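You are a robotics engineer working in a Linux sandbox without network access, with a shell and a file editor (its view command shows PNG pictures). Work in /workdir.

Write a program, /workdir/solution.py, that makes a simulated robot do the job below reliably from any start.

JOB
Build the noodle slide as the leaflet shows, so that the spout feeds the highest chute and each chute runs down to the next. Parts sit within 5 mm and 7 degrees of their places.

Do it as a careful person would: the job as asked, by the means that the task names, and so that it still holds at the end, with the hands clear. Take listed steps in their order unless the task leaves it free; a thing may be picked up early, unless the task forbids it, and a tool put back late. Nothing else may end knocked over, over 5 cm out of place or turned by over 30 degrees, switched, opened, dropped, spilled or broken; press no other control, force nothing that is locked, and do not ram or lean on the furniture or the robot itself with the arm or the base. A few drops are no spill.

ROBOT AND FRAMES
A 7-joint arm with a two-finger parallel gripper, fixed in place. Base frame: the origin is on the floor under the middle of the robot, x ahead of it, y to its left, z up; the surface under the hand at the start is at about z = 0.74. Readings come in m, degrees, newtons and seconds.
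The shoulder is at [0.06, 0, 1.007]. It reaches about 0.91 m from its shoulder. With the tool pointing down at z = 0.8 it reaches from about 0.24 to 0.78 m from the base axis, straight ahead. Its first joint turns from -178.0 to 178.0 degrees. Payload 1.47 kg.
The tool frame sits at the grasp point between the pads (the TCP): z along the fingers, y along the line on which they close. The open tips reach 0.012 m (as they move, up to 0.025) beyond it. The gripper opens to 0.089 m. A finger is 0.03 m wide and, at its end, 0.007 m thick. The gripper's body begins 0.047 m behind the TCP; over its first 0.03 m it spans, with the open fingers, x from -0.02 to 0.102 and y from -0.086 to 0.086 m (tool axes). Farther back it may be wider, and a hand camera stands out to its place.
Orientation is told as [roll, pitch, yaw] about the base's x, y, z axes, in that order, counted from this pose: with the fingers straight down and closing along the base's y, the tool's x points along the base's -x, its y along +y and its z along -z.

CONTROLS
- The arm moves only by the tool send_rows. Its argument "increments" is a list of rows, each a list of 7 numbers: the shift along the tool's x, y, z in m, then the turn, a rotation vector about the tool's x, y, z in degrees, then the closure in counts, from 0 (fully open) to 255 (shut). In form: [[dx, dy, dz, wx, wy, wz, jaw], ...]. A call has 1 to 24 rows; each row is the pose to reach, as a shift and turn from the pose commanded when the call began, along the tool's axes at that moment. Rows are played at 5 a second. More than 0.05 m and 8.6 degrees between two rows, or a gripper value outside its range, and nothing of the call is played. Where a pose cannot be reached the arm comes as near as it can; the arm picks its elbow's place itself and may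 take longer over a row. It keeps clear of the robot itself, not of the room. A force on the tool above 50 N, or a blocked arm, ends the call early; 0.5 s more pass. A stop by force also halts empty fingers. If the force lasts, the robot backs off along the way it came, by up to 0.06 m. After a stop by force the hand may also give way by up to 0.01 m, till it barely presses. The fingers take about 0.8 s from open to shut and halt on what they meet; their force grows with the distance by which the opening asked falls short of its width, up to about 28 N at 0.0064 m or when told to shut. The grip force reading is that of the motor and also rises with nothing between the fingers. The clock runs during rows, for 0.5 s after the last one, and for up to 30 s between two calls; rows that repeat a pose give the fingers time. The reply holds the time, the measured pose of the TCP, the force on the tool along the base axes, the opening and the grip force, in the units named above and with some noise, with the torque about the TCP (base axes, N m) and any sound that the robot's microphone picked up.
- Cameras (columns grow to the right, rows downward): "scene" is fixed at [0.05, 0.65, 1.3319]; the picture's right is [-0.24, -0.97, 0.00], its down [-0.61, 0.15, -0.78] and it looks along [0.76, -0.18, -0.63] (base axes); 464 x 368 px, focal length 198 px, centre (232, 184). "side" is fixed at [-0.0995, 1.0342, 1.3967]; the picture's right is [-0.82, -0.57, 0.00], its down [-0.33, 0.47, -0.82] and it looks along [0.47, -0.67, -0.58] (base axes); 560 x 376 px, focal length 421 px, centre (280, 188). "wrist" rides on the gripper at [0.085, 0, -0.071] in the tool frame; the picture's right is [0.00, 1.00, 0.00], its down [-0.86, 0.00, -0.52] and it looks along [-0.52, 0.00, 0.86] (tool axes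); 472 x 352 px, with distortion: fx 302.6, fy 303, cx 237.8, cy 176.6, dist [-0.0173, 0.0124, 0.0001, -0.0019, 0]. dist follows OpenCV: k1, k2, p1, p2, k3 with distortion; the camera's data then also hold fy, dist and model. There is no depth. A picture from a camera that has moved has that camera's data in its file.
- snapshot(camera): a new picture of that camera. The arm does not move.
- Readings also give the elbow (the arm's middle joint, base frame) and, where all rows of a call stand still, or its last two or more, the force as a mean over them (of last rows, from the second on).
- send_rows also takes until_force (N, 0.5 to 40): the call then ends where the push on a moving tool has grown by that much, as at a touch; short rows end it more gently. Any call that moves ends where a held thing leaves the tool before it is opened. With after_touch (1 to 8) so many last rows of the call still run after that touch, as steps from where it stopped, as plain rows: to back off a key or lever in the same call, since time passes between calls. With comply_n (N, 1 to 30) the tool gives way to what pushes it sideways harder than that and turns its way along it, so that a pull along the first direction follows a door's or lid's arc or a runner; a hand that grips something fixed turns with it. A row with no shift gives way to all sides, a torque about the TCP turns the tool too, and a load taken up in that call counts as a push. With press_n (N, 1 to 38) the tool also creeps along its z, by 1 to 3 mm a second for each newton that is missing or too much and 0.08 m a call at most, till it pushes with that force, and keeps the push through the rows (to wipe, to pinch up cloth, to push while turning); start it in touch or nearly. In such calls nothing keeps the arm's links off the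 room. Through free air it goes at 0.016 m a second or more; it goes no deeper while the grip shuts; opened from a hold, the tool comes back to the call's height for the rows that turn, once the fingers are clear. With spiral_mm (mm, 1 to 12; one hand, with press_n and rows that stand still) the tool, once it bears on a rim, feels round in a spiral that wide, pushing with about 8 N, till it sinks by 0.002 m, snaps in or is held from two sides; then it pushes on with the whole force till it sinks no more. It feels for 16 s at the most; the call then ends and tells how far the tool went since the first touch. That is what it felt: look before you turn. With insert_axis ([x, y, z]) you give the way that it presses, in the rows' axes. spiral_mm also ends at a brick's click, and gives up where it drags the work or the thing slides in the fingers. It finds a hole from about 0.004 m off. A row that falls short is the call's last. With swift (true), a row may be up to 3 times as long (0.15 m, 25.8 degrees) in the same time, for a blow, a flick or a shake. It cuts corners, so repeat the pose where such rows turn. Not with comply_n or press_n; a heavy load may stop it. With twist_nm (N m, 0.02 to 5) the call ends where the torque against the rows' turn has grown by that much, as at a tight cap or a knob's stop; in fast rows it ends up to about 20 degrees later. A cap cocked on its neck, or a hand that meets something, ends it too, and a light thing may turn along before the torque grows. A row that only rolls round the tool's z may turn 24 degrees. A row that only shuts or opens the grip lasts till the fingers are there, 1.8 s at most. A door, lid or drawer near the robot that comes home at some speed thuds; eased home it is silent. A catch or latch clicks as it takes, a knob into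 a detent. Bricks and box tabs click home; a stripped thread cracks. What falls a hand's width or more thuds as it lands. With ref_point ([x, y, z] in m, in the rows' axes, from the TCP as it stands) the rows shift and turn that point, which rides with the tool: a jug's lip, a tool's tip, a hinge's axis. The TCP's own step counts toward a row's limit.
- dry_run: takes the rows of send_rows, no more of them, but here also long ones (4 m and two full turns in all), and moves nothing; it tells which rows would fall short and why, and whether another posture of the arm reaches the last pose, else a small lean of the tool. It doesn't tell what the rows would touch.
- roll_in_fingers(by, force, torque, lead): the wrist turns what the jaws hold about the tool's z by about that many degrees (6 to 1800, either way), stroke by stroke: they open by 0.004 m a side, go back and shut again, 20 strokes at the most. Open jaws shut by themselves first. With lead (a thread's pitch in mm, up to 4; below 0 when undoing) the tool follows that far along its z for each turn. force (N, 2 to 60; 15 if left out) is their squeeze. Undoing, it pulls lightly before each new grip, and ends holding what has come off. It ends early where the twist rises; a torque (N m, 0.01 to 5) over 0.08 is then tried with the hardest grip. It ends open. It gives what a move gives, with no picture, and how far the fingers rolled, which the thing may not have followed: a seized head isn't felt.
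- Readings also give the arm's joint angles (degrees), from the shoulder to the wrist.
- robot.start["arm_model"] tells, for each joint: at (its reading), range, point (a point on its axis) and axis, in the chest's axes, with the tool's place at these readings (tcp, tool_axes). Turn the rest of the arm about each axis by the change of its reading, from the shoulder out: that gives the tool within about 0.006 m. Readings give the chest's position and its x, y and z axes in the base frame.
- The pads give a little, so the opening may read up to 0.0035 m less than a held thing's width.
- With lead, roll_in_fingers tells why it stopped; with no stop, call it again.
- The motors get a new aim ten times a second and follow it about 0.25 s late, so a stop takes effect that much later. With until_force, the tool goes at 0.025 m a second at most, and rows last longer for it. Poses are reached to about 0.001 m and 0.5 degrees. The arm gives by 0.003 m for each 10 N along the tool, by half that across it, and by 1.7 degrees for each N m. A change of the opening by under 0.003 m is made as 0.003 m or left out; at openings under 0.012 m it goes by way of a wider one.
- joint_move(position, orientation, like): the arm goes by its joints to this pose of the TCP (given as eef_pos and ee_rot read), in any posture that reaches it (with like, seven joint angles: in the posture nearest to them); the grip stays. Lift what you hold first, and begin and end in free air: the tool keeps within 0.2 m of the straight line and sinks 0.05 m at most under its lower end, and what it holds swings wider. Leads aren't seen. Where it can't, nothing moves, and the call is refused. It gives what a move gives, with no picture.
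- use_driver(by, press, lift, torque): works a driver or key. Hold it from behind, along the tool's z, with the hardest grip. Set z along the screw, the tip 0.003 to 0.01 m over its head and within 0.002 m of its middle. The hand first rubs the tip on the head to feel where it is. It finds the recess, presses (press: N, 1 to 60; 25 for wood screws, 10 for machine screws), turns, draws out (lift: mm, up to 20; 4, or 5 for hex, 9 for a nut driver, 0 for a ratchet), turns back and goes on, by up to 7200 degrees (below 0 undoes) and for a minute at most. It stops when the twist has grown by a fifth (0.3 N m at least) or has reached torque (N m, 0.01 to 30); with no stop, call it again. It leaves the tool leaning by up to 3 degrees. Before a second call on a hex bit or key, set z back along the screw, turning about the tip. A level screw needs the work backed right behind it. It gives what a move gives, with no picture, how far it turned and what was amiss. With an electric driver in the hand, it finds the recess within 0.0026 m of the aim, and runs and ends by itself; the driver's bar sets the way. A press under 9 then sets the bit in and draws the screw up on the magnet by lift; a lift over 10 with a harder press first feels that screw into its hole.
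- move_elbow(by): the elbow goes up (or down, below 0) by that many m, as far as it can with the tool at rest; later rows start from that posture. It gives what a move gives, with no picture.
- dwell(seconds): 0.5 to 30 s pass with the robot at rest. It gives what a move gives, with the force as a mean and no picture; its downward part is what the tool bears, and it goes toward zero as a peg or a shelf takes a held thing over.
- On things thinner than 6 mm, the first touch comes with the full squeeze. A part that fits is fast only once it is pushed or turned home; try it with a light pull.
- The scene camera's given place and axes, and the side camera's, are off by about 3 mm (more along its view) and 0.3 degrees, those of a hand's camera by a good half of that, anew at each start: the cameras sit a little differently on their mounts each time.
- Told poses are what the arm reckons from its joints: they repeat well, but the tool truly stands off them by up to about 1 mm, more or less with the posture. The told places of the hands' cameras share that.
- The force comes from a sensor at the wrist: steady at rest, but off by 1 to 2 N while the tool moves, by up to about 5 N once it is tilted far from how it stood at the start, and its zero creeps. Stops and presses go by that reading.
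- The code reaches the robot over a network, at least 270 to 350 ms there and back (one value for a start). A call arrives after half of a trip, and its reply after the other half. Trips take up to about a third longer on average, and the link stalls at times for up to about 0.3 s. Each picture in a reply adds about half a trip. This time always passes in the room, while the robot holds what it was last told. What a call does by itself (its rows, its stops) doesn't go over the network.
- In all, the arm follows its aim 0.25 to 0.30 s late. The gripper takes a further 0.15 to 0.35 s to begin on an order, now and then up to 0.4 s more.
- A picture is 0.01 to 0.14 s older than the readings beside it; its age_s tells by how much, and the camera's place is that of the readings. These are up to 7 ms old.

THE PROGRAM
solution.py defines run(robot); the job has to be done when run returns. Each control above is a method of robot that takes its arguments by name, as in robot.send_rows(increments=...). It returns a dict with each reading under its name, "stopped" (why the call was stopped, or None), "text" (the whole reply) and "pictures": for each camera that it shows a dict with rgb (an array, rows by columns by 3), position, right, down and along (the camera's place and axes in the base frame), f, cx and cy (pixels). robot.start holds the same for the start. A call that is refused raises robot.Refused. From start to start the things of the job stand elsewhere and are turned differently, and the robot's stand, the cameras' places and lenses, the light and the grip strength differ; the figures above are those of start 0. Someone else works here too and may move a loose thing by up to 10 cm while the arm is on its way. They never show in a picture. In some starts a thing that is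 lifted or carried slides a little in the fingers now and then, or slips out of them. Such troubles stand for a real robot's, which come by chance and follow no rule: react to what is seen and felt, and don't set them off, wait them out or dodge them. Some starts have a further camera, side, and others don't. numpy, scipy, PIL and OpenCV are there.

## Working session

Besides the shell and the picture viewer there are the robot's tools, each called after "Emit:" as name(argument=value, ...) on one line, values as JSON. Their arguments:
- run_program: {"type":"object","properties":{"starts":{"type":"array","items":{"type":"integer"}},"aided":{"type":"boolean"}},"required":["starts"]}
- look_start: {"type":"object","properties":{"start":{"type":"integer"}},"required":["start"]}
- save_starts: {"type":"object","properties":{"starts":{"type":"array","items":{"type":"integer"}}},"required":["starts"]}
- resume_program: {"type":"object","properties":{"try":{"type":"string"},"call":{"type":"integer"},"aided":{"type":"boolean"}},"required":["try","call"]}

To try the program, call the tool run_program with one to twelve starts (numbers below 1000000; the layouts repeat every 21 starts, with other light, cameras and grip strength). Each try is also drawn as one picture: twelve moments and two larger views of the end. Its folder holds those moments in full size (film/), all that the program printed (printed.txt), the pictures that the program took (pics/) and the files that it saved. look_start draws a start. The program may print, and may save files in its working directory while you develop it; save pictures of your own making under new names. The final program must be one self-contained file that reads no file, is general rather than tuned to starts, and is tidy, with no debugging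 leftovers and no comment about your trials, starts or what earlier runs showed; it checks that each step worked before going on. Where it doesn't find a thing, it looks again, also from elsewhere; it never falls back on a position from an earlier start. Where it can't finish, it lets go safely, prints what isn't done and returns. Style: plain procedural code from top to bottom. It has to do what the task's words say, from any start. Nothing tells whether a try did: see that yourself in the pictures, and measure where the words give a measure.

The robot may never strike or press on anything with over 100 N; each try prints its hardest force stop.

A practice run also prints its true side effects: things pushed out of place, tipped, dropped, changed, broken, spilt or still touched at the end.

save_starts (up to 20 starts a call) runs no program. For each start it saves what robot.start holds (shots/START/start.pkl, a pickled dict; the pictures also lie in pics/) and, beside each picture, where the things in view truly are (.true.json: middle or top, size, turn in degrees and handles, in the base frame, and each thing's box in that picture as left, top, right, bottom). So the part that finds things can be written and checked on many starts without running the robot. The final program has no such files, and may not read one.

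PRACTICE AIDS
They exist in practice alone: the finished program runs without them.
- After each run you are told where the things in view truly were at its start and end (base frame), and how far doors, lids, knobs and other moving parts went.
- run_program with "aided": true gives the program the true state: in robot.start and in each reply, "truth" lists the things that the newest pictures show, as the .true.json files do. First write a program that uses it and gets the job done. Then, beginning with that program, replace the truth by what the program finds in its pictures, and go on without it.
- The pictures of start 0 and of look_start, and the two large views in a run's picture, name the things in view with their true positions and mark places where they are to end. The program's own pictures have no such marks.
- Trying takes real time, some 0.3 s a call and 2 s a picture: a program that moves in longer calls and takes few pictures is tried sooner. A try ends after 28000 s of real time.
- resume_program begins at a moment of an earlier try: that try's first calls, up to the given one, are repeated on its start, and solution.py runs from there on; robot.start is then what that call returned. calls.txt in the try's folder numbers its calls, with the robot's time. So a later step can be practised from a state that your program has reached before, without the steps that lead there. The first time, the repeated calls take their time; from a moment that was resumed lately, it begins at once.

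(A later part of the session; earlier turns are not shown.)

```bash
cd /workdir; cat src/c_arm.py
```

```text
# ---------------------------------------------------------------- the arm: kinematics, clearance, paths

def forward(q):
    """Tool frames, joint points and joint axes for rows of joint angles."""
    arm = S.arm
    turn = np.radians(np.atleast_2d(q) - arm['at'])
    R, t = np.tile(np.eye(3), (len(turn), 1, 1)), np.tile(S.chest, (len(turn), 1))
    points, axes = [], []
    for j in range(7):
        points.append(R @ arm['point'][j] + t)
        axes.append(R @ arm['axis'][j])
        K = np.cross(np.eye(3), arm['axis'][j])
        R = R @ (np.eye(3) + np.sin(turn[:, j, None, None]) * K + (1 - np.cos(turn[:, j, None, None])) * (K @ K))
        t = points[-1] - R @ arm['point'][j]
    T = np.tile(np.eye(4), (len(turn), 1, 1))
    T[:, :3, :3], T[:, :3, 3] = R @ arm['tool_axes'].T, R @ arm['tcp'] + t
    return T, np.stack(points, 1), np.stack(axes, 1)


def solve(goals, q, steps=40):
    """Joint angles near q for the tool frames, and which of them are reached."""
    low, high = S.arm['range'][:, 0] + 7, S.arm['range'][:, 1] - 4
    low[3], high[6] = 33, high[6] - 3
    q = np.clip(np.broadcast_to(q, (len(goals), 7)), low, high)
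    for step in range(steps):
        T, points, axes = forward(q)
        spin = np.cross(T[:, :3, :3], goals[:, :3, :3], axis=1).sum(2) / 2
        miss = np.hstack([goals[:, :3, 3] - T[:, :3, 3], 0.25 * spin])
        J = np.concatenate([np.cross(axes, T[:, None, :3, 3] - points), 0.25 * axes], 2)
        pull = -np.radians(q) * [0, 0, 0.15, 0, 0.05, 0, 0] * (step < steps - 20)
        rest = miss - (pull[:, None] @ J)[:, 0]
        dq = pull + (J @ np.linalg.solve(J.transpose(0, 2, 1) @ J + 1e-4 * np.eye(6), rest[..., None]))[..., 0]
        q = np.clip(q + np.degrees(dq) / np.maximum(1, np.abs(dq).max(1, keepdims=True) / 0.4), low, high)
    return q, (np.linalg.norm(miss, axis=1) < 0.001) & (angle_between(T, goals) < 5)


def postures(goals):
    """An easy posture for each tool frame and how awkward it is (inf where there is none)."""
    out = goals[:, :3, 3] - 0.2 * goals[:, :3, 2] - S.shoulder
    q = np.tile([0.0, 15, 0, 100, 0, 65, 0], (len(goals), 1))
    q[:, 0] = np.degrees(np.arctan2(out[:, 1], out[:, 0]))
    M = forward(q)[0][:, :3, :3].transpose(0, 2, 1) @ goals[:, :3, :3]
    q[:, 6] = np.degrees(np.arctan2(M[:, 1, 0] - M[:, 0, 1], M[:, 0, 0] + M[:, 1, 1]))
    q, ok = solve(goals, q)
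    cost = (np.maximum(0, 60 - q[:, 3]) / 15 + np.maximum(0, q[:, 3] - 165) / 10 + np.maximum(0, 25 - q[:, 5]) / 10
            + np.maximum(0, -35 - q[:, 1]) / 5 + np.maximum(0, abs(q[:, 6]) - 130) / 20 + abs(q[:, 4]) / 60 + abs(q[:, 2]) / 40)
    return q, np.where(ok, cost, np.inf)


def tip_depth(width):
    return 0.0255 - (width - 0.02) ** 2 / 0.365


def hand_boxes(width):
    """The hand at this opening as boxes in the tool frame; the first two are the pads."""
    h, tip = width / 2, tip_depth(width)
    side = [[(-0.015, h, tip - 0.047), (0.015, h + 0.0075, tip)],
            [(-0.009, h + 0.005, tip - 0.05), (0.009, h + 0.014, tip - 0.011)],
            [(-0.015, h - 0.001, tip - 0.07), (0.015, h + 0.022, tip - 0.04)],
            [(-0.012, h, -0.08), (0.012, h + 0.045, tip - 0.052)]]
    fingers = [box for (a, b, c), (d, e, f) in side for box in ([(a, b, c), (d, e, f)], [(a, -e, c), (d, -b, f)])]
    return np.array(fingers + [[(-0.026, -0.052, -0.085), (0.026, 0.052, -0.046)],
                               [(-0.04, -0.052, -0.15), (0.04, 0.052, -0.085)],
                               [(-0.064, -0.02, -0.115), (-0.03, 0.02, -0.065)],
                               [(0.064, -0.02, -0.095), (0.106, 0.02, -0.052)],
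                               [(0.03, -0.012, -0.12), (0.08, 0.012, -0.075)],
                               [(-0.047, -0.047, -0.3), (0.047, 0.062, -0.15)]])


def box_gap(T, boxes, cloud):
    """The least distance from boxes in frame T to the cloud, counted up to 4 cm."""
    local = (cloud - T[:3, 3]) @ T[:3, :3]
    local = local[((local > boxes[:, 0].min(0) - 0.04) & (local < boxes[:, 1].max(0) + 0.04)).all(1), None]
    out = np.maximum(boxes[:, 0] - local, local - boxes[:, 1])
    return (np.linalg.norm(np.maximum(out, 0), axis=2) + np.minimum(out.max(2), 0)).min(initial=0.04)


def lowest(T, boxes):
    return T[..., 2, 3] + (boxes * T[..., None, None, 2, :3]).min(-2).sum(-1).min(-1)


def clearances(q, width, cloud, held=None):
    """For each row of joint angles, the gap from arm, hand and held points (tool frame) to the cloud and the table."""
    tools, points, _ = forward(q)
    boxes = hand_boxes(width)
    column = np.array([(*S.shoulder[:2], z) for z in np.arange(TABLE, 1.08, 0.03)])
    for T, P in zip(tools, points):
        balls = np.array([P[3] + (P[4] - P[3]) * s for s in (0.2, 0.5, 0.75, 1)] + [(P[4] + P[6] - 0.1 * T[:3, 2]) / 2])
        gap = min(cloud.query(balls, distance_upper_bound=0.12)[0].min() - 0.075, balls[:, 2].min() - 0.075 - S.floor,
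                  box_gap(T, boxes, cloud.data), lowest(T, boxes) - S.floor + 0.003,
                  box_gap(T, boxes + [[-0.07] * 3, [0.07] * 3], column))
        if held is not None:
            load = apply(T, held)
            gap = min(gap, cloud.query(load, distance_upper_bound=0.04)[0].min() - 0.002, load[:, 2].min() - S.floor + 0.008)
        yield gap


def path_clear(qs, width, cloud, held, margin):
    """Whether straight joint moves through qs keep the margin, or near their ends what those have."""
    dense = [qs[0]]
    for a, b in zip(qs, qs[1:]):
        dense += list(np.linspace(a, b, 2 + int((abs(b - a) * [0.7, 0.7, 0.5, 0.5, 0.3, 0.3, 0.15]).sum()))[1:])
    dense = np.array(dense)
    places = forward(dense)[0][:, :3, 3]
    run = np.r_[0, np.cumsum(np.linalg.norm(np.diff(places, axis=0), axis=1) + 0.0015 * abs(np.diff(dense[:, 6])))]
    first, last = clearances(dense[[0, -1]], width, cloud, held)
    need = np.minimum(margin, np.minimum(first - 0.003 + 0.1 * run, last - 0.003 + 0.1 * (run[-1] - run)))
    order = np.argsort(np.arange(len(dense)) % 5, kind='stable')
    return all(gap >= least for gap, least in zip(clearances(dense[order], width, cloud, held), need[order]))


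def raised(q, heights):
    """Postures near q with the tool at these heights, drawn in toward the shoulder where the reach asks for it."""
    T = forward(q)[0][0]
    inward = unit((S.shoulder - T[:3, 3]) * [1, 1, 0])
    pulls = (0, 0.015, 0.03, 0.06, 0.1, 0.15, 0.22, -0.04, -0.1)
    goals = np.array([shifted(T, inward * d + [0, 0, max(0, z - T[2, 3])]) for z in heights for d in pulls])
    found, ok = solve(goals, q, 20)
    found, ok = found.reshape(len(heights), -1, 7), ok.reshape(len(heights), -1)
    return [row[good.argmax()] if good.any() else None for row, good in zip(found, ok)]


def roomier(q, width, cloud, held):
    """The posture a little to the side of q that has most room."""
    T = forward(q)[0][0]
    found, ok = solve(np.array([shifted(T, side) for side in circle(0.03, 0, 12)]), q, 20)
    return found[np.where(ok, list(clearances(found, width, cloud, held)), -1).argmax()] if ok.any() else q


def arches(start, goal):
    """Joint paths from start to goal: the straight one, then ever higher ones."""
    ends = forward([start, goal])[0][:, 2, 3]
    heights = ends.min() + np.array([0.02, 0.04, 0.06, 0.09, 0.12, 0.16, 0.2, 0.25, 0.3, 0.36, 0.43])
    paths = [[goal]]
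    for z, a, middle, b in zip(heights, raised(start, heights), raised((start + goal) / 2, heights), raised(goal, heights)):
        if a is not None and b is not None:
            paths += [[a] * int(z > ends[0] + 0.004) + via + [b] * int(z > ends[1] + 0.004) + [goal]
                      for via in [[], [middle]][:1 + (middle is not None)]]
    return paths


def routes(start, goal, width, cloud, held=None):
    """Clear joint paths from start to goal: roomy ones before tight ones, low ones before high ones."""
    away, entry = roomier(start, width, cloud, held), roomier(goal, width, cloud, held)
    paths = arches(start, goal) + [path + [goal] for path in arches(start, entry)]
    detours = [[away] + path + [goal] for path in arches(away, entry)]
    for margin, options in ((0.03, paths), (0.018, paths), (0.01, paths + detours), (0.005, paths + detours)):
        yield from (path for path in options if path_clear([start] + path, width, cloud, held, margin))


# ---------------------------------------------------------------- moving

def tool():
    return frame(*S.reading['eef_pos'], *S.reading['ee_rot'][::-1]) @ DOWN


def joints():
    return np.array(S.reading['joint angles'], float)


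def counts(width):
    return int(np.clip(round(255 * (1 - width / FULL_OPEN)), 0, 255))


def rows_to(goal, step):
    move = inverse(S.aim) @ goal
    turn = Rotation.from_matrix(move[:3, :3]).as_rotvec(degrees=True)
    n = max(1, int(np.ceil(max(np.linalg.norm(move[:3, 3]) / step, np.linalg.norm(turn) / 6))))
    n = min(n, 22)
    return [[*(move[:3, 3] * k / n).tolist(), *(turn * k / n).tolist(), S.jaw] for k in range(1, n + 1)]


def take_reading(reading, aim=None):
    """Keeps the newest reading and the pose that the arm now aims at; notices a lost part."""
    S.reading = reading
    there = aim is not None and not reading['stopped'] and np.linalg.norm((tool() - aim)[:3, 3]) < 0.003 and angle_between(tool(), aim) < 2
    S.aim = aim if there else tool()
    if S.held and ('left the tool' in (reading['stopped'] or '') or reading['grip_width'] < S.held.width - 0.008):
        S.held.T, S.held, S.jaw = None, None, counts(0.02)
        raise Trouble('the part slipped out of the fingers')


def line(goal, step=0.025, **options):
    """Moves the tool straight to a frame; returns why it stopped, if it did."""
    rows = rows_to(goal, step)
    take_reading(S.robot.send_rows(increments=rows + rows[-1:] * (not options), **options), goal)
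    log('line', S.reading['stopped'] or '', quiet=not S.reading['stopped'])
    return S.reading['stopped']


def set_jaw(width):
    if S.jaw != counts(width):
        S.jaw = counts(width)
        take_reading(S.robot.send_rows(increments=[[0, 0, 0, 0, 0, 0, S.jaw]] * 2), S.aim)


def joint_move(goal, q):
    """Goes to a tool frame in posture q; returns whether the robot found a way."""
    turn = Rotation.from_matrix((goal @ DOWN)[:3, :3]).as_euler('xyz', degrees=True)
    try:
        take_reading(S.robot.joint_move(position=goal[:3, 3].tolist(), orientation=turn.tolist(), like=q.tolist()), goal)
    except S.robot.Refused:
        log('refused', q.round(), joints())
        return False
    if S.reading['stopped']:
        raise Trouble('the arm was stopped: ' + S.reading['stopped'])
    return True


def travel(goal, q, cloud):
    """Goes to a tool frame in posture q along a clear path; returns whether it arrived."""
    held = S.held and apply(S.held.in_hand, S.shapes[S.held.kind].skin[::3])
    for attempt in range(3):
        path = next(islice(routes(joints(), q, S.reading['grip_width'], cloud, held), attempt, None), None)
        if path is None:
            log('no route', q.round(), joints())
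            return False
        if all(joint_move(forward(via)[0][0], via) for via in path[:-1]) and joint_move(goal, q):
            return True
    return False
```

```bash
cd /workdir; cat src/f_plan.py
```

```text
# ---------------------------------------------------------------- planning grips

APPROACH, LIFT, HOVER, RETREAT, RELEASE = 0.07, 0.018, 0.024, 0.05, 0.007
FACES = np.arange(11.25, 360, 22.5)
GRIP_DEPTHS = {'pump': (24, (16, 10, 4, -2)), 'strainer': (33, (15, 9, 3)), 'spout': (17, (10, 5, 0))}


def standing_ways(kind):
    """(frame at the middle of a grip, how far the fingertips pass it in mm, cost, whether it may seat the part)."""
    pitches, square = (0, -10, 10, -20, 20, -30, 30, -40, 40, -50, 50, -65, 65), (0, 90, 180, 270)
    if kind == 'chute':
        return [(RIM @ frame(x / 1000, roll=roll) @ frame(yaw=yaw, pitch=pitch), depth + 20 * abs(np.sin(np.radians(roll))),
                 abs(x) / 40 + (pitch / 25) ** 2 + abs(roll) / 10 + (14 - depth) / 6, abs(roll) <= 15)
                for x in (0, -20, 20, -40, 40, -58, 58) for yaw in (0, 180) for pitch in pitches
                for roll in (0, -15, 15, -30, 30, -45, 45) for depth in (14, 6)]
    height, depths = GRIP_DEPTHS.get(kind) or (SHOULDERS[kind] - 15, (16, 8, 1, -3))
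    ways = [(frame(z=height / 1000, yaw=yaw, pitch=pitch), depth, (pitch / 25) ** 2 + (depths[0] - depth) / 6, True)
            for yaw in (square if kind == 'pump' else FACES) for pitch in pitches for depth in depths]
    if kind in ('pump', 'riser'):
        ways += [(frame(z=(SHOULDERS[kind] + 7) / 1000, yaw=yaw, pitch=pitch), depth, (pitch / 25) ** 2 + (26 - depth) / 5, True)
                 for yaw in square for pitch in pitches[:9] for depth in (5, 2.5, 0, -2)]
    return ways


def fallen_ways(kind):
    """More ways, as above, for a part that lies or leans: from its side or its foot, and on a chute's end wall or collar."""
    slants = [sign * pitch for sign in (1, -1) for pitch in (30, 37, 45, 53, 60, 75, 90, 105, 120, 127, 135, 143, 150, 170)]
    if kind == 'chute':
        ways = [(RIM @ frame(x, roll=roll) @ frame(yaw=yaw, pitch=pitch), depth, 3 + abs(x) / 0.04 + (pitch / 30) ** 2, False)
                for x in (0, -0.035, 0.035, -0.058, 0.058) for yaw in (0, 180) for pitch in (0, -20, 20, -40, 40)
                for roll in (-90, 90, 180) for depth in (12, 5)]
        ways += [(RIM @ frame(-0.0727, 0, -0.012, yaw, pitch) @ frame(0.015 * np.sign(pitch) * -1), 0, 4, False)
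                 for yaw in (90, 270) for pitch in (-53, -45, -37, 37, 45, 53)]
        return ways + [(frame(z=z, yaw=yaw, pitch=pitch), depth, 3, False)
                       for z in (0.002, 0.007) for yaw in FACES for pitch in slants if abs(pitch) > 110 for depth in (4, -2)]
    length, yaws = LENGTHS[kind], (0, 90, 180, 270) if kind == 'pump' else FACES
    ways = [(frame(z=height / 1000, yaw=yaw, pitch=pitch), depth, 1 + abs(height - length / 2) / 30 + (10 - depth) / 4, False)
            for height in (0, *np.linspace(13, length - 13, max(2, length // 36)), length) for yaw in yaws for pitch in slants for depth in (10, 4, -1)]
    return ways + [(frame(z=length / 2000, yaw=yaw, roll=roll), depth, 3, False) for yaw in FACES - 11.25 for roll in (-90, 90) for depth in (8, 3)]


@cache
def grips(kind, fallen):
    """The ways in which the fingers get a fair hold of a part, each with the tool's frame in the part's and the width."""
    model, found = S.shapes[kind], []
    points = np.vstack([model.skin, model.edge[model.crease]])
    for middle, depth, cost, seats in standing_ways(kind) + (fallen_ways(kind) if fallen else []):
        x, y, z = apply(inverse(middle @ DOWN), points).T
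        tip = depth / 1000
        inner, outer = (y[(abs(x) < 0.015 + more / 2) & (z < tip + more) & (z > tip - 0.047)] for more in (-0.004, 0.001))
        nozzle = kind == 'spout' and (abs(y) > 0.014)[(abs(x) < 0.017) & (z < tip + 0.002) & (points[:, 0] > 0.017)].any()
        if len(inner) > 8 and np.ptp(outer) < min(0.07, np.ptp(inner) + 0.0015) and not nozzle:
            at = middle @ DOWN @ frame(0, (outer.max() + outer.min()) / 2, tip - tip_depth(np.ptp(outer)))
            if box_gap(at, hand_boxes(np.ptp(outer) + 0.004)[2:], model.skin) > 0.003:
                end_on = np.exp(-(np.linalg.norm(unit((at @ S.mount - middle)[:3, 3])[:2]) / 0.35) ** 2) * (kind in (*PEGS, 'riser'))
                found.append(SimpleNamespace(at=at, width=np.ptp(outer), opening=np.ptp(outer) + (0.01 if fallen else 0.022 if seats else 0.012),
                                             cost=cost + 40 * middle[2, 3] * end_on, seats=seats))
    return found


def things(without=None):
    """(kind, frame) of the basin and of the parts whose places are known."""
    basin = [] if S.basin is None else [('basin', S.basin), ('basin wall', S.basin)]
    return basin + [(part.kind, part.T) for part in S.parts if part is not without and part is not S.held and part.T is not None]


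def world(without=None):
    return cKDTree(np.vstack([S.clutter, skin_of(things(without))]))


def reach(tools, lift, back):
    """Postures for tool frames, for them lifted and for them drawn back, and the cost of each set."""
    q, cost = np.zeros((3, len(tools), 7)), np.full(len(tools), np.inf)
    fine = (tools[:, 2, 2] < -0.3) & (tools[:, 2, 3] > TABLE)
    q[0, fine], cost[fine] = postures(tools[fine])
    for k, goals in ((1, shifted(tools, [0, 0, lift])), (2, tools @ frame(z=-back))):
        fine = np.isfinite(cost)
        q[k, fine], ok = solve(goals[fine], q[0, fine], 12)
        cost[fine] += np.where(ok, 0, np.inf)
    return q, cost


def squeeze(gap):
    return 6 * np.maximum(0, 1 - gap / 0.018) ** 2


def crowding(q, width, cloud, least):
    """The cost of how near the hand comes to things in these three postures and between them."""
    gap = 0.04
    for found in clearances(np.array([q[0], q[1], q[2], (q[0] + q[2]) / 2]), width, cloud):
        gap = min(gap, found)
        if gap < least:
            return np.inf
    return squeeze(gap)


def grip_costs(ways, frames, back):
    """For each frame of a part and each grip: the arm's postures, their cost, and that of the fingers' nearness to the table."""
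    tools = np.reshape(frames, (-1, 1, 4, 4)) @ np.array([grip.at for grip in ways])
    gap = lowest(tools, np.array([hand_boxes(grip.width) for grip in ways])) - TABLE
    q, cost = np.zeros((*gap.shape, 3, 7)), np.full(gap.shape, np.inf)
    found, cost[gap > 0.001] = reach(tools[gap > 0.001], HOVER, back)
    q[gap > 0.001] = found.transpose(1, 0, 2)
    return q, cost, squeeze(gap + 0.006)


def cheapest_chain(cost, ways, standing, seats, toll):
    """The price and the (frame, grip) pairs of the best chain of moves from frame 0 to one of the seats that follow it."""
    own, first = np.array([grip.cost for grip in ways]), 1 + seats
    seated = np.where([grip.seats for grip in ways], cost[1:first].min(0), np.inf)
    value = np.full(len(cost), np.inf)
    for _ in range(4):
        onward = (cost[first:] + value[first:, None]).min(0, initial=np.inf) + toll
        totals = cost + own + np.minimum(onward, np.where(standing[:, None], seated, np.inf))
        value = totals.min(1)
    at, pairs = 0, []
    while np.isfinite(value[0]) and not 0 < at < first:
        g = totals[at].argmin()
        to = 1 + cost[1:first, g].argmin() if standing[at] and seated[g] <= onward[g] else first + (cost[first:, g] + value[first:]).argmin()
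        pairs, at = pairs + [(at, g), (to, g)], to
    return value[0], pairs


def free_spots(part, near):
    """Roomy places on the table within easy reach, the best first, as frames."""
    x, y = np.mgrid[-0.4:0.41:0.02, TABLE_FRONT + 0.05:0.2:0.02]
    spots = apply(S.area, np.c_[x.ravel(), y.ravel(), np.zeros(x.size)])
    room = cKDTree(world(part).data[:, :2]).query(spots[:, :2])[0]
    room = np.minimum(room, y.ravel() - TABLE_FRONT + 0.02)
    cost = (25 * np.maximum(0, 0.11 - room) + 8 * np.maximum(0, abs(np.linalg.norm(spots[:, :2] - S.shoulder[:2], axis=1) - 0.5) - 0.08)
            + 2 * np.linalg.norm(spots[:, :2] - near[:2], axis=1) + np.where(room > 0.04, 0, np.inf))
    while np.isfinite(cost.min()):
        spot = spots[cost.argmin()]
        cost[np.linalg.norm(spots - spot, axis=1) < 0.09] = np.inf
        yield frame(*spot[:2], TABLE)


def rests_at(part, T, spot, rests):
    """Frames in which a part, now at T, can rest at this spot clear of other things; a lying round part keeps its top side."""
    cloud, skin = world(part), S.shapes[part.kind].skin[::4]
    side = {'chute': 360, 'spout': 360, 'pump': 90}.get(part.kind, 22.5)
    roll = frame(yaw=side * round((180 - np.degrees(np.arctan2(T[2, 1], T[2, 0]))) / side))
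    frames = [spot @ frame(yaw=yaw) @ resting(part.kind, *rest) @ roll for rest in rests for yaw in range(0, 360, 30)]
    return [T for T in frames if cloud.query(apply(T, skin), distance_upper_bound=0.03)[0].min() > 0.018]


def doubt(part, T):
    """Forgets where a part is, and trusts later sightings at T less."""
    S.mirages.append((part.kind, T))
    part.T = None


def plan_move(part, step):
    """The first move of the cheapest chain that seats a part: at once, or after it was set down elsewhere or otherwise."""
    cloud, fallen, toll = world(part), tilt_of(part.T) > 8, 5 + 3 * part.moves
    ways, seats = grips(part.kind, fallen), len(step.places)
    frames = [part.T, *S.basin @ step.places]
    q, cost, near = map(np.concatenate, zip(grip_costs(ways, frames[:1], APPROACH), grip_costs(ways, frames[1:], RETREAT)))
    for tried in S.tried:
        tools = part.T @ np.array([grip.at for grip in ways])
        cost[0] += 2 * np.exp(-(np.linalg.norm((tools - tried)[:, :3, 3], axis=1) / 0.02) ** 2 - (angle_between(tools, tried) / 25) ** 2)
    checked, spots = set(), islice(free_spots(part, part.T[:3, 3]), 3)
    while len(checked) < 4000:
        usable = np.flatnonzero(np.isfinite(cost + near).any(0))
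        price, pairs = cheapest_chain((cost + near)[:, usable], [ways[g] for g in usable], tilt_of(np.array(frames)) <= 8, seats, toll)
        pairs = [(f, usable[g]) for f, g in pairs]
        for f, g in set(pairs) - checked:
            near[f, g] = crowding(q[f, g], ways[g].width + RELEASE if 0 < f <= seats else ways[g].opening, cloud, 0.003 - 0.002 * fallen)
        if not checked.issuperset(pairs):
            checked.update(pairs)
            continue
        good_enough = price < toll + 2 or (pairs and len(frames) > 1 + seats)
        if good_enough or not np.isfinite(cost[0] + near[0]).any() or (spot := next(spots, None)) is None:
            break
        more = rests_at(part, part.T, spot, [(0, 0)] + RESTS[part.kind][:3] * int(fallen))
        frames += more
        q, cost, near = map(np.concatenate, zip((q, cost, near), grip_costs(ways, more, APPROACH)))
    log('plan', len(ways), len(frames), len(checked), len(pairs) // 2, quiet=True)
    if not pairs or not checked.issuperset(pairs):
        doubt(part, part.T)
        raise Trouble(f'no way to take the {part.kind}')
    to, g = pairs[1]
    return SimpleNamespace(grip=ways[g], goal=frames[to], q=q[0, g, 2], price=price, seating=to <= seats)


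def steps():
    """The leaflet's steps: name, kind of part, its place in the basin's frame, and the turns that fit as well."""
    square, posts = (0, 90, 180, 270), list(PEGS)
    plan = [('strainer', 'strainer', (*RING, BASIN_FLOOR), range(0, 360, 90)), ('pump', 'pump', (*PUMP_FRAME, BASIN_FLOOR), square)]
    plan += [(post, post, (*PEGS[post], PEG_FOOT), square) for post in posts]
    plan += [('chute on the ' + post, 'chute', (*PEGS[post], PEG_FOOT + SHOULDERS[post]), [yaw]) for post, yaw in zip(posts, (180, -90, 0))]
    plan += [('riser', 'riser', (*PUMP_FRAME, BASIN_FLOOR + SHOULDERS['pump']), square),
             ('spout', 'spout', (*PUMP_FRAME, BASIN_FLOOR + SHOULDERS['pump'] + SHOULDERS['riser']), [0])]
    return [SimpleNamespace(name=name, kind=kind, places=np.array([frame(*np.divide(place, 1000), yaw) for yaw in yaws]))
            for name, kind, place, yaws in plan]
```

```bash
cd /workdir; cat src/h_job.py
```

```text
# ---------------------------------------------------------------- picking and putting

IN_HAND = [0.003, 0.0008, 0.003, 0.02, 0.1, 0.05]


def pads_frame(T):
    """A frame between the pads with y along the closing line and z as near as can be to the part's axis."""
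    axes = tool() @ frame(z=0.012)
    x = unit(np.cross(axes[:3, 1], T[:3, 2]) + 0.01 * axes[:3, 0])
    axes[:3, 0], axes[:3, 2] = x, np.cross(x, axes[:3, 1])
    return axes


def approach(part, step):
    """Takes the open hand to the part and looks closely; plans anew till the plan suits what it sees."""
    for look in range(4):
        plan, before = plan_move(part, step), part.T
        log('==', step.name, 'seat' if plan.seating else 'move', 'price %.1f grip %.1f' % (plan.price, plan.grip.cost))
        set_jaw(min(plan.grip.opening, FULL_OPEN * (1 - S.jaw / 255)))
        if not travel(before @ plan.grip.at @ frame(z=-APPROACH), plan.q, world()):
            S.tried.append(before @ plan.grip.at)
            raise Trouble(f'no way to the {part.kind}')
        set_jaw(plan.grip.opening)
        view = snap()
        refit(part, [view], ON_TABLE if upright(before) else PROPPED)
        log('near', part=part, T=part.T, view=view)
        if part.T is None:
            doubt(part, before)
            raise Trouble(f'the {part.kind} is not where it was')
        if part.place is not None:
            return None
        if np.linalg.norm((part.T - before)[:3, 3]) < 0.008 and angle_between(part.T, before) < 7:
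            S.tried.append(before @ plan.grip.at)
            return plan
    raise Trouble(f'the {part.kind} is not seen clearly')


def still_there(part):
    """Whether a new picture shows the part where it was."""
    view, others = snap(), things(part)
    T = fit(part.kind, part.T, [view], SNUG, others, reaches=(8, *FINE))
    log('there %.2f' % confidence(part.kind, T, [view], others), part=part, T=T, view=view)
    return confidence(part.kind, T, [view], others) > 0.34


def pick(part, grip):
    """Grips the part, measures how it sits in the fingers and lifts it."""
    goal, others = part.T @ grip.at, things(part)
    for gap in (0.045, 0):
        if line(goal @ frame(z=-gap), 0.01, until_force=6) or not still_there(part):
            line(goal @ frame(z=-APPROACH))
            raise Trouble(f'the {part.kind} is not where it was')
    set_jaw(0)
    width = S.reading['grip_width']
    if abs(width - grip.width) > 0.005:
        log('width %.1f/%.1f' % (width * 1e3, grip.width * 1e3))
        set_jaw(grip.opening)
        raise Trouble(f'the fingers missed the {part.kind}')
    view, T = snap(), shifted(part.T, tool()[:3, 1] * ((tool() - goal)[:3, 3] @ tool()[:3, 1]))
    axes = pads_frame(T)
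    T = fit(part.kind, T, [view], [0.003, 0.0015, 0.001, 0.005, 0.005, 0.12], others, axes)
    seen = fit(part.kind, T, [view], IN_HAND if grip.seats else IN_HAND[:3] + [0.1] * 3, others, axes)
    T = seen if confidence(part.kind, seen, [view], others) > confidence(part.kind, T, [view], others) + 0.05 else T
    part.in_hand, part.bias, part.width, S.held = inverse(tool()) @ T, inverse(seen) @ T, width, part
    part.place, part.moves = None, part.moves + 1
    log('held %.2f w %.1f/%.1f' % (confidence(part.kind, seen, [view], others), width * 1e3, grip.width * 1e3), 'moved' * (T is seen), part=part, T=T, view=view, bias=part.bias)
    line(shifted(S.aim, [0, 0, LIFT]), 0.006)


def slides(kind, T, axes, view):
    """The frames, slid and pivoted from T between the pads, that lay most of the part's edges on edges in the picture."""
    model, camera = S.shapes[kind], to_camera(view)
    edges = cv2.Canny(view.image.astype(np.uint8), 14, 28, L2gradient=True) > 0
    gy, gx = np.gradient(view.image, axis=(0, 1))
    heading = np.arctan2(2 * (gx * gy).sum(2), (gx * gx - gy * gy).sum(2))
    near = np.array([np.exp(-0.5 * (ndimage.distance_transform_edt(~(edges & (np.cos(heading - k * np.pi / 6) > 0.8))) / 2.5) ** 2)
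                     for k in range(12)])
    shifts, found = np.mgrid[-0.015:0.016:0.0015, 0:1, -0.006:0.005:0.0015].reshape(3, -1).T @ axes[:3, :3].T, []
    for pitch in range(-60, 61, 3):
        for z in (-0.024, -0.012, 0, 0.012):
            at = axes @ frame(z=z, pitch=pitch) @ inverse(axes) @ T
            shown = visible_edges(kind, at, view)[::2]
            points = apply(camera @ at, model.edge[shown])
            along = pixels(view, apply(camera @ at, model.edge[shown] + 1e-4 * model.along[shown])) - pixels(view, points)
            sector = (np.arctan2(along[:, 0], -along[:, 1]) * 12 / np.pi).round().astype(int) % 12
            points = points + (shifts @ camera[:3, :3].T)[:, None]
            spots = np.clip(pixels(view, points).round().astype(int), 0, np.array(view.size) - 1)
            merit = ((near[sector, spots[..., 1], spots[..., 0]] - 0.4) * in_picture(view, points)).sum(1)
            found.append((merit.max(), shifted(at, shifts[merit.argmax()])))
    return [at for _, at in heapq.nlargest(8, found, lambda option: option[0])]


def between_pads(part, T):
    """Whether a part in this frame would fill the gap between the pads."""
    x, y, z = apply(inverse(tool()) @ T, S.shapes[part.kind].skin).T
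    inside = y[(abs(x) < 0.016) & (z < tip_depth(part.width) + 0.001) & (z > -0.03)]
    return len(inside) > 3 and np.ptp(inside) > part.width - 0.003


def evidence(kind, T, view, others):
    score, count = edge_score(kind, T, [view], others)
    return (score - 0.25) * np.sqrt(count)


def look_in_hand(part, view):
    """Measures anew how the part sits in the fingers; returns how far it has slid (m)."""
    before = tool() @ part.in_hand
    axes, others = pads_frame(before), things()
    guess = before @ inverse(part.bias)
    options = [fit(part.kind, guess, [view], IN_HAND, others, axes, FINE)]
    options += [fit(part.kind, T, [view], IN_HAND, others, axes, (8, *FINE)) for T in slides(part.kind, guess, axes, view)]
    seen = max(options, key=lambda T: evidence(part.kind, T, view, others) + (0.5 if T is options[0] else 0 if between_pads(part, T) else -9))
    after = seen @ part.bias
    part.in_hand = inverse(tool()) @ after
    skin = S.shapes[part.kind].skin
    slid = np.linalg.norm(apply(after, skin) - apply(before, skin), axis=1).max()
    log('hand %.2f slid %.1f' % (confidence(part.kind, seen, [view], others), slid * 1e3), part=part, T=after, view=view)
    return slid


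def go_over(part, goals):
    """Carries the held part to just over the easiest of the goals; returns which."""
    cloud = world()
    tools = np.array(goals) @ inverse(part.in_hand)
    q, cost = reach(tools, HOVER, RETREAT)
    cost += abs(q[0, :, 6] - joints()[6]) / 200
    for k in np.flatnonzero(np.isfinite(cost)):
        cost[k] += crowding(q[:, k], part.width + RELEASE, cloud, 0.001)
    for k in np.argsort(cost)[:min(3, np.isfinite(cost).sum())]:
        hovers = np.array([shifted(tools[k], [0, 0, HOVER + more]) for more in (0.016, 0.008, 0)])
        over, ok = solve(hovers, q[1, k], 12)
        if travel(hovers[ok.argmax()], over[ok.argmax()], cloud):
            return k
    raise Trouble(f'no way to put down the {part.kind}')


def gap_under(part, goal):
    return (tool() @ part.in_hand)[2, 3] - goal[2, 3]


def lower(part, goal, height):
    """Brings the held part to this height over the goal, and from there down till it touches; returns whether it did."""
    end = goal @ inverse(part.in_hand)
    touched = (line(shifted(end, [0, 0, height + 0.006]), 0.005, until_force=5)
               or line(shifted(end, [0, 0, -0.009]), 0.003, until_force=4))
    log('gap %.1f' % (gap_under(part, goal) * 1e3), '' if touched else 'NO TOUCH')
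    return touched


def press(part, force, rows, turn=0):
    """Presses the held part downward, giving way sideways, while it turns by some degrees about its axis."""
    up = tool()[2, :3]
    increments = [[0, 0, 0, *(up * turn * min(1, k / 3)).tolist(), S.jaw] for k in range(1, rows + 1)]
    take_reading(S.robot.send_rows(increments=increments, press_n=force, comply_n=1.5, insert_axis=(-up).tolist(),
                                   ref_point=part.in_hand[:3, 3].tolist()))


def ease_in(part, goal, depth):
    """Lets the lead-in of the seat guide the part home under a light push, turning it a little to and fro."""
    lever = np.linalg.norm(((tool() @ part.in_hand) - pads_frame(goal))[:2, 3])
    for turn in (0, 3.5, -7, 10.5, -14):
        press(part, float(np.clip(0.2 / (lever + 0.001), 3, 8)), 14 if turn == 0 else 9, turn)
        log('press %.1f: %.1f' % (turn, gap_under(part, goal) * 1e3), ((inverse(goal) @ tool() @ part.in_hand)[:2, 3] * 1e3).round(1))
        if gap_under(part, goal) < depth / 2:
            press(part, float(np.clip(0.2 / (lever + 0.001), 3, 8)), 4)
            break
        if gap_under(part, goal) > depth + 0.002:
            break
    press(part, 1, 6)


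def let_go(part, T):
    """Opens the fingers, draws them back and looks where the part has ended."""
    part.T, S.held = T, None
    set_jaw(part.width + RELEASE)
    line(S.aim @ frame(z=-RETREAT), 0.008)
    view = snap()
    if bottom(part.kind, T) > TABLE + 0.004 and (basin := fit_basin(S.basin, [view])) is not None:
        part.T = basin @ inverse(S.basin) @ T
        set_basin(basin)
    refit(part, [view], ON_TABLE if upright(T) else PROPPED)
    log('put', part=part, T=part.T, view=view)


def seat(part, step):
    """Seats the held part in its place; where it does not go in, looks again and tries a little to the side."""
    depth = {'strainer': 0.007, 'pump': 0.011}.get(part.kind, 0.014)
    asides = [np.zeros(3), *circle(0.0025, 0, 5)[[0, 2, 4, 1, 3]]]
    for attempt in range(10):
        place = step.places[go_over(part, S.basin @ step.places)]
        view = snap()
        slid = look_in_hand(part, view)
        basin = fit_basin(S.basin, [view])
        if basin is None:
            raise Trouble('the basin is not where it was')
        set_basin(basin)
        if slid > 0.005:
            continue
        goal = S.basin @ place
        if not lower(part, shifted(goal, asides.pop(0)), depth):
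            line(shifted(tool(), [0, 0, HOVER]))
            raise Trouble(f'nothing bears the {part.kind} at its place')
        if 0.003 < gap_under(part, goal) < depth + 0.004:
            ease_in(part, goal, depth)
        look_in_hand(part, snap())
        if gap_under(part, goal) < max(0.004, depth / 2) and tilt_of(tool() @ part.in_hand) < 8:
            return let_go(part, goal)
        line(shifted(tool(), [0, 0, max(0.008, HOVER - gap_under(part, goal))]), 0.006)
        if not asides:
            break
    raise Trouble(f'the {part.kind} does not go in')


def set_down(part, goals):
    """Puts the held part on the table in one of these frames."""
    for attempt in range(3):
        goal = goals[go_over(part, goals)]
        if look_in_hand(part, snap()) < 0.004:
            break
    lower(part, goal, 0.006)
    let_go(part, goal)


def free_hand():
    """Gets rid of a held part gently: on a free spot if there is a way to one, else on whatever lies below."""
    for rests in ([(0, 0)], RESTS[S.held.kind]) if S.held else ():
        for spot in islice(free_spots(S.held, tool()[:3, 3]), 3):
            try:
                return set_down(S.held, rests_at(S.held, tool() @ S.held.in_hand, spot, rests))
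            except Trouble as trouble:
                print(trouble)
                if not S.held:
                    return
    if S.held:
        part, S.held = S.held, None
        line(shifted(tool(), [0, 0, TABLE + 0.03 - tool()[2, 3]]), 0.015, until_force=5)
        set_jaw(part.width + 0.015)
        part.T = None


# ---------------------------------------------------------------- the job

def done(step):
    return any(part.kind == step.kind and part.place is not None and np.allclose(part.place[:3, 3], step.places[0][:3, 3]) for part in S.parts)


def do_step(step):
    """Moves a part once: into its place, or to where it can be gripped better."""
    loose = [part for part in S.parts if part.kind == step.kind and part.T is not None and part.place is None]
    if not loose:
        raise Trouble(f'no {step.kind} in sight')
    part = min(loose, key=lambda part: np.linalg.norm(part.T[:2, 3] - S.shoulder[:2]))
    S.focus = part.T[:3, 3]
    plan = approach(part, step)
    if plan:
        pick(part, plan.grip)
        S.focus = None
        seat(part, step) if plan.seating else set_down(part, [plan.goal])
        if part.T is None or (plan.seating and part.place is None):
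            raise Trouble(f'the {part.kind} did not stay in its place')


def start_up(robot):
    S.robot, S.reading, S.jaw, S.held, S.focus = robot, robot.start, 0, None, None
    S.arm = {key: np.array(value, float) for key, value in robot.start['arm_model'].items()}
    S.chest = np.array(robot.start['chest position'])
    S.shoulder = S.chest + S.arm['point'][1]
    S.mount, S.trim = inverse(tool()) @ camera_frame(robot.start['pictures']['wrist']), np.eye(4)
    S.aim, S.shapes, S.steps = tool(), kit_shapes(), steps()
    S.sights = {kind: sight_table(kind) for kind in RESTS}
    S.basin, S.clutter, S.floor, S.surveyed = None, np.zeros((1, 3)), TABLE, False
    S.parts, S.mirages, S.tried = [], [], []


def run(robot):
    start_up(robot)
    troubles, unsure, checked = 0, False, False
    for turn in range(70):
        try:
            free_hand()
            if not S.surveyed:
                first_look()
            elif unsure:
                take_stock(tool()[:3, 3] if S.focus is None else S.focus)
            step, unsure = next((step for step in S.steps if not done(step)), None), False
            if step:
                checked = False
                do_step(step)
            elif checked:
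                break
            else:
                take_stock(S.basin[:3, 3])
                checked = True
        except Trouble as trouble:
            print(trouble)
            troubles, unsure = troubles + 1, True
            if troubles > 10:
                break
    try:
        free_hand()
        rise()
    except Trouble as trouble:
        print(trouble)
    missing = [step.name for step in S.steps if not done(step)]
    print('not done: ' + ', '.join(missing) if missing else 'the noodle slide is built')
    log('end')
```

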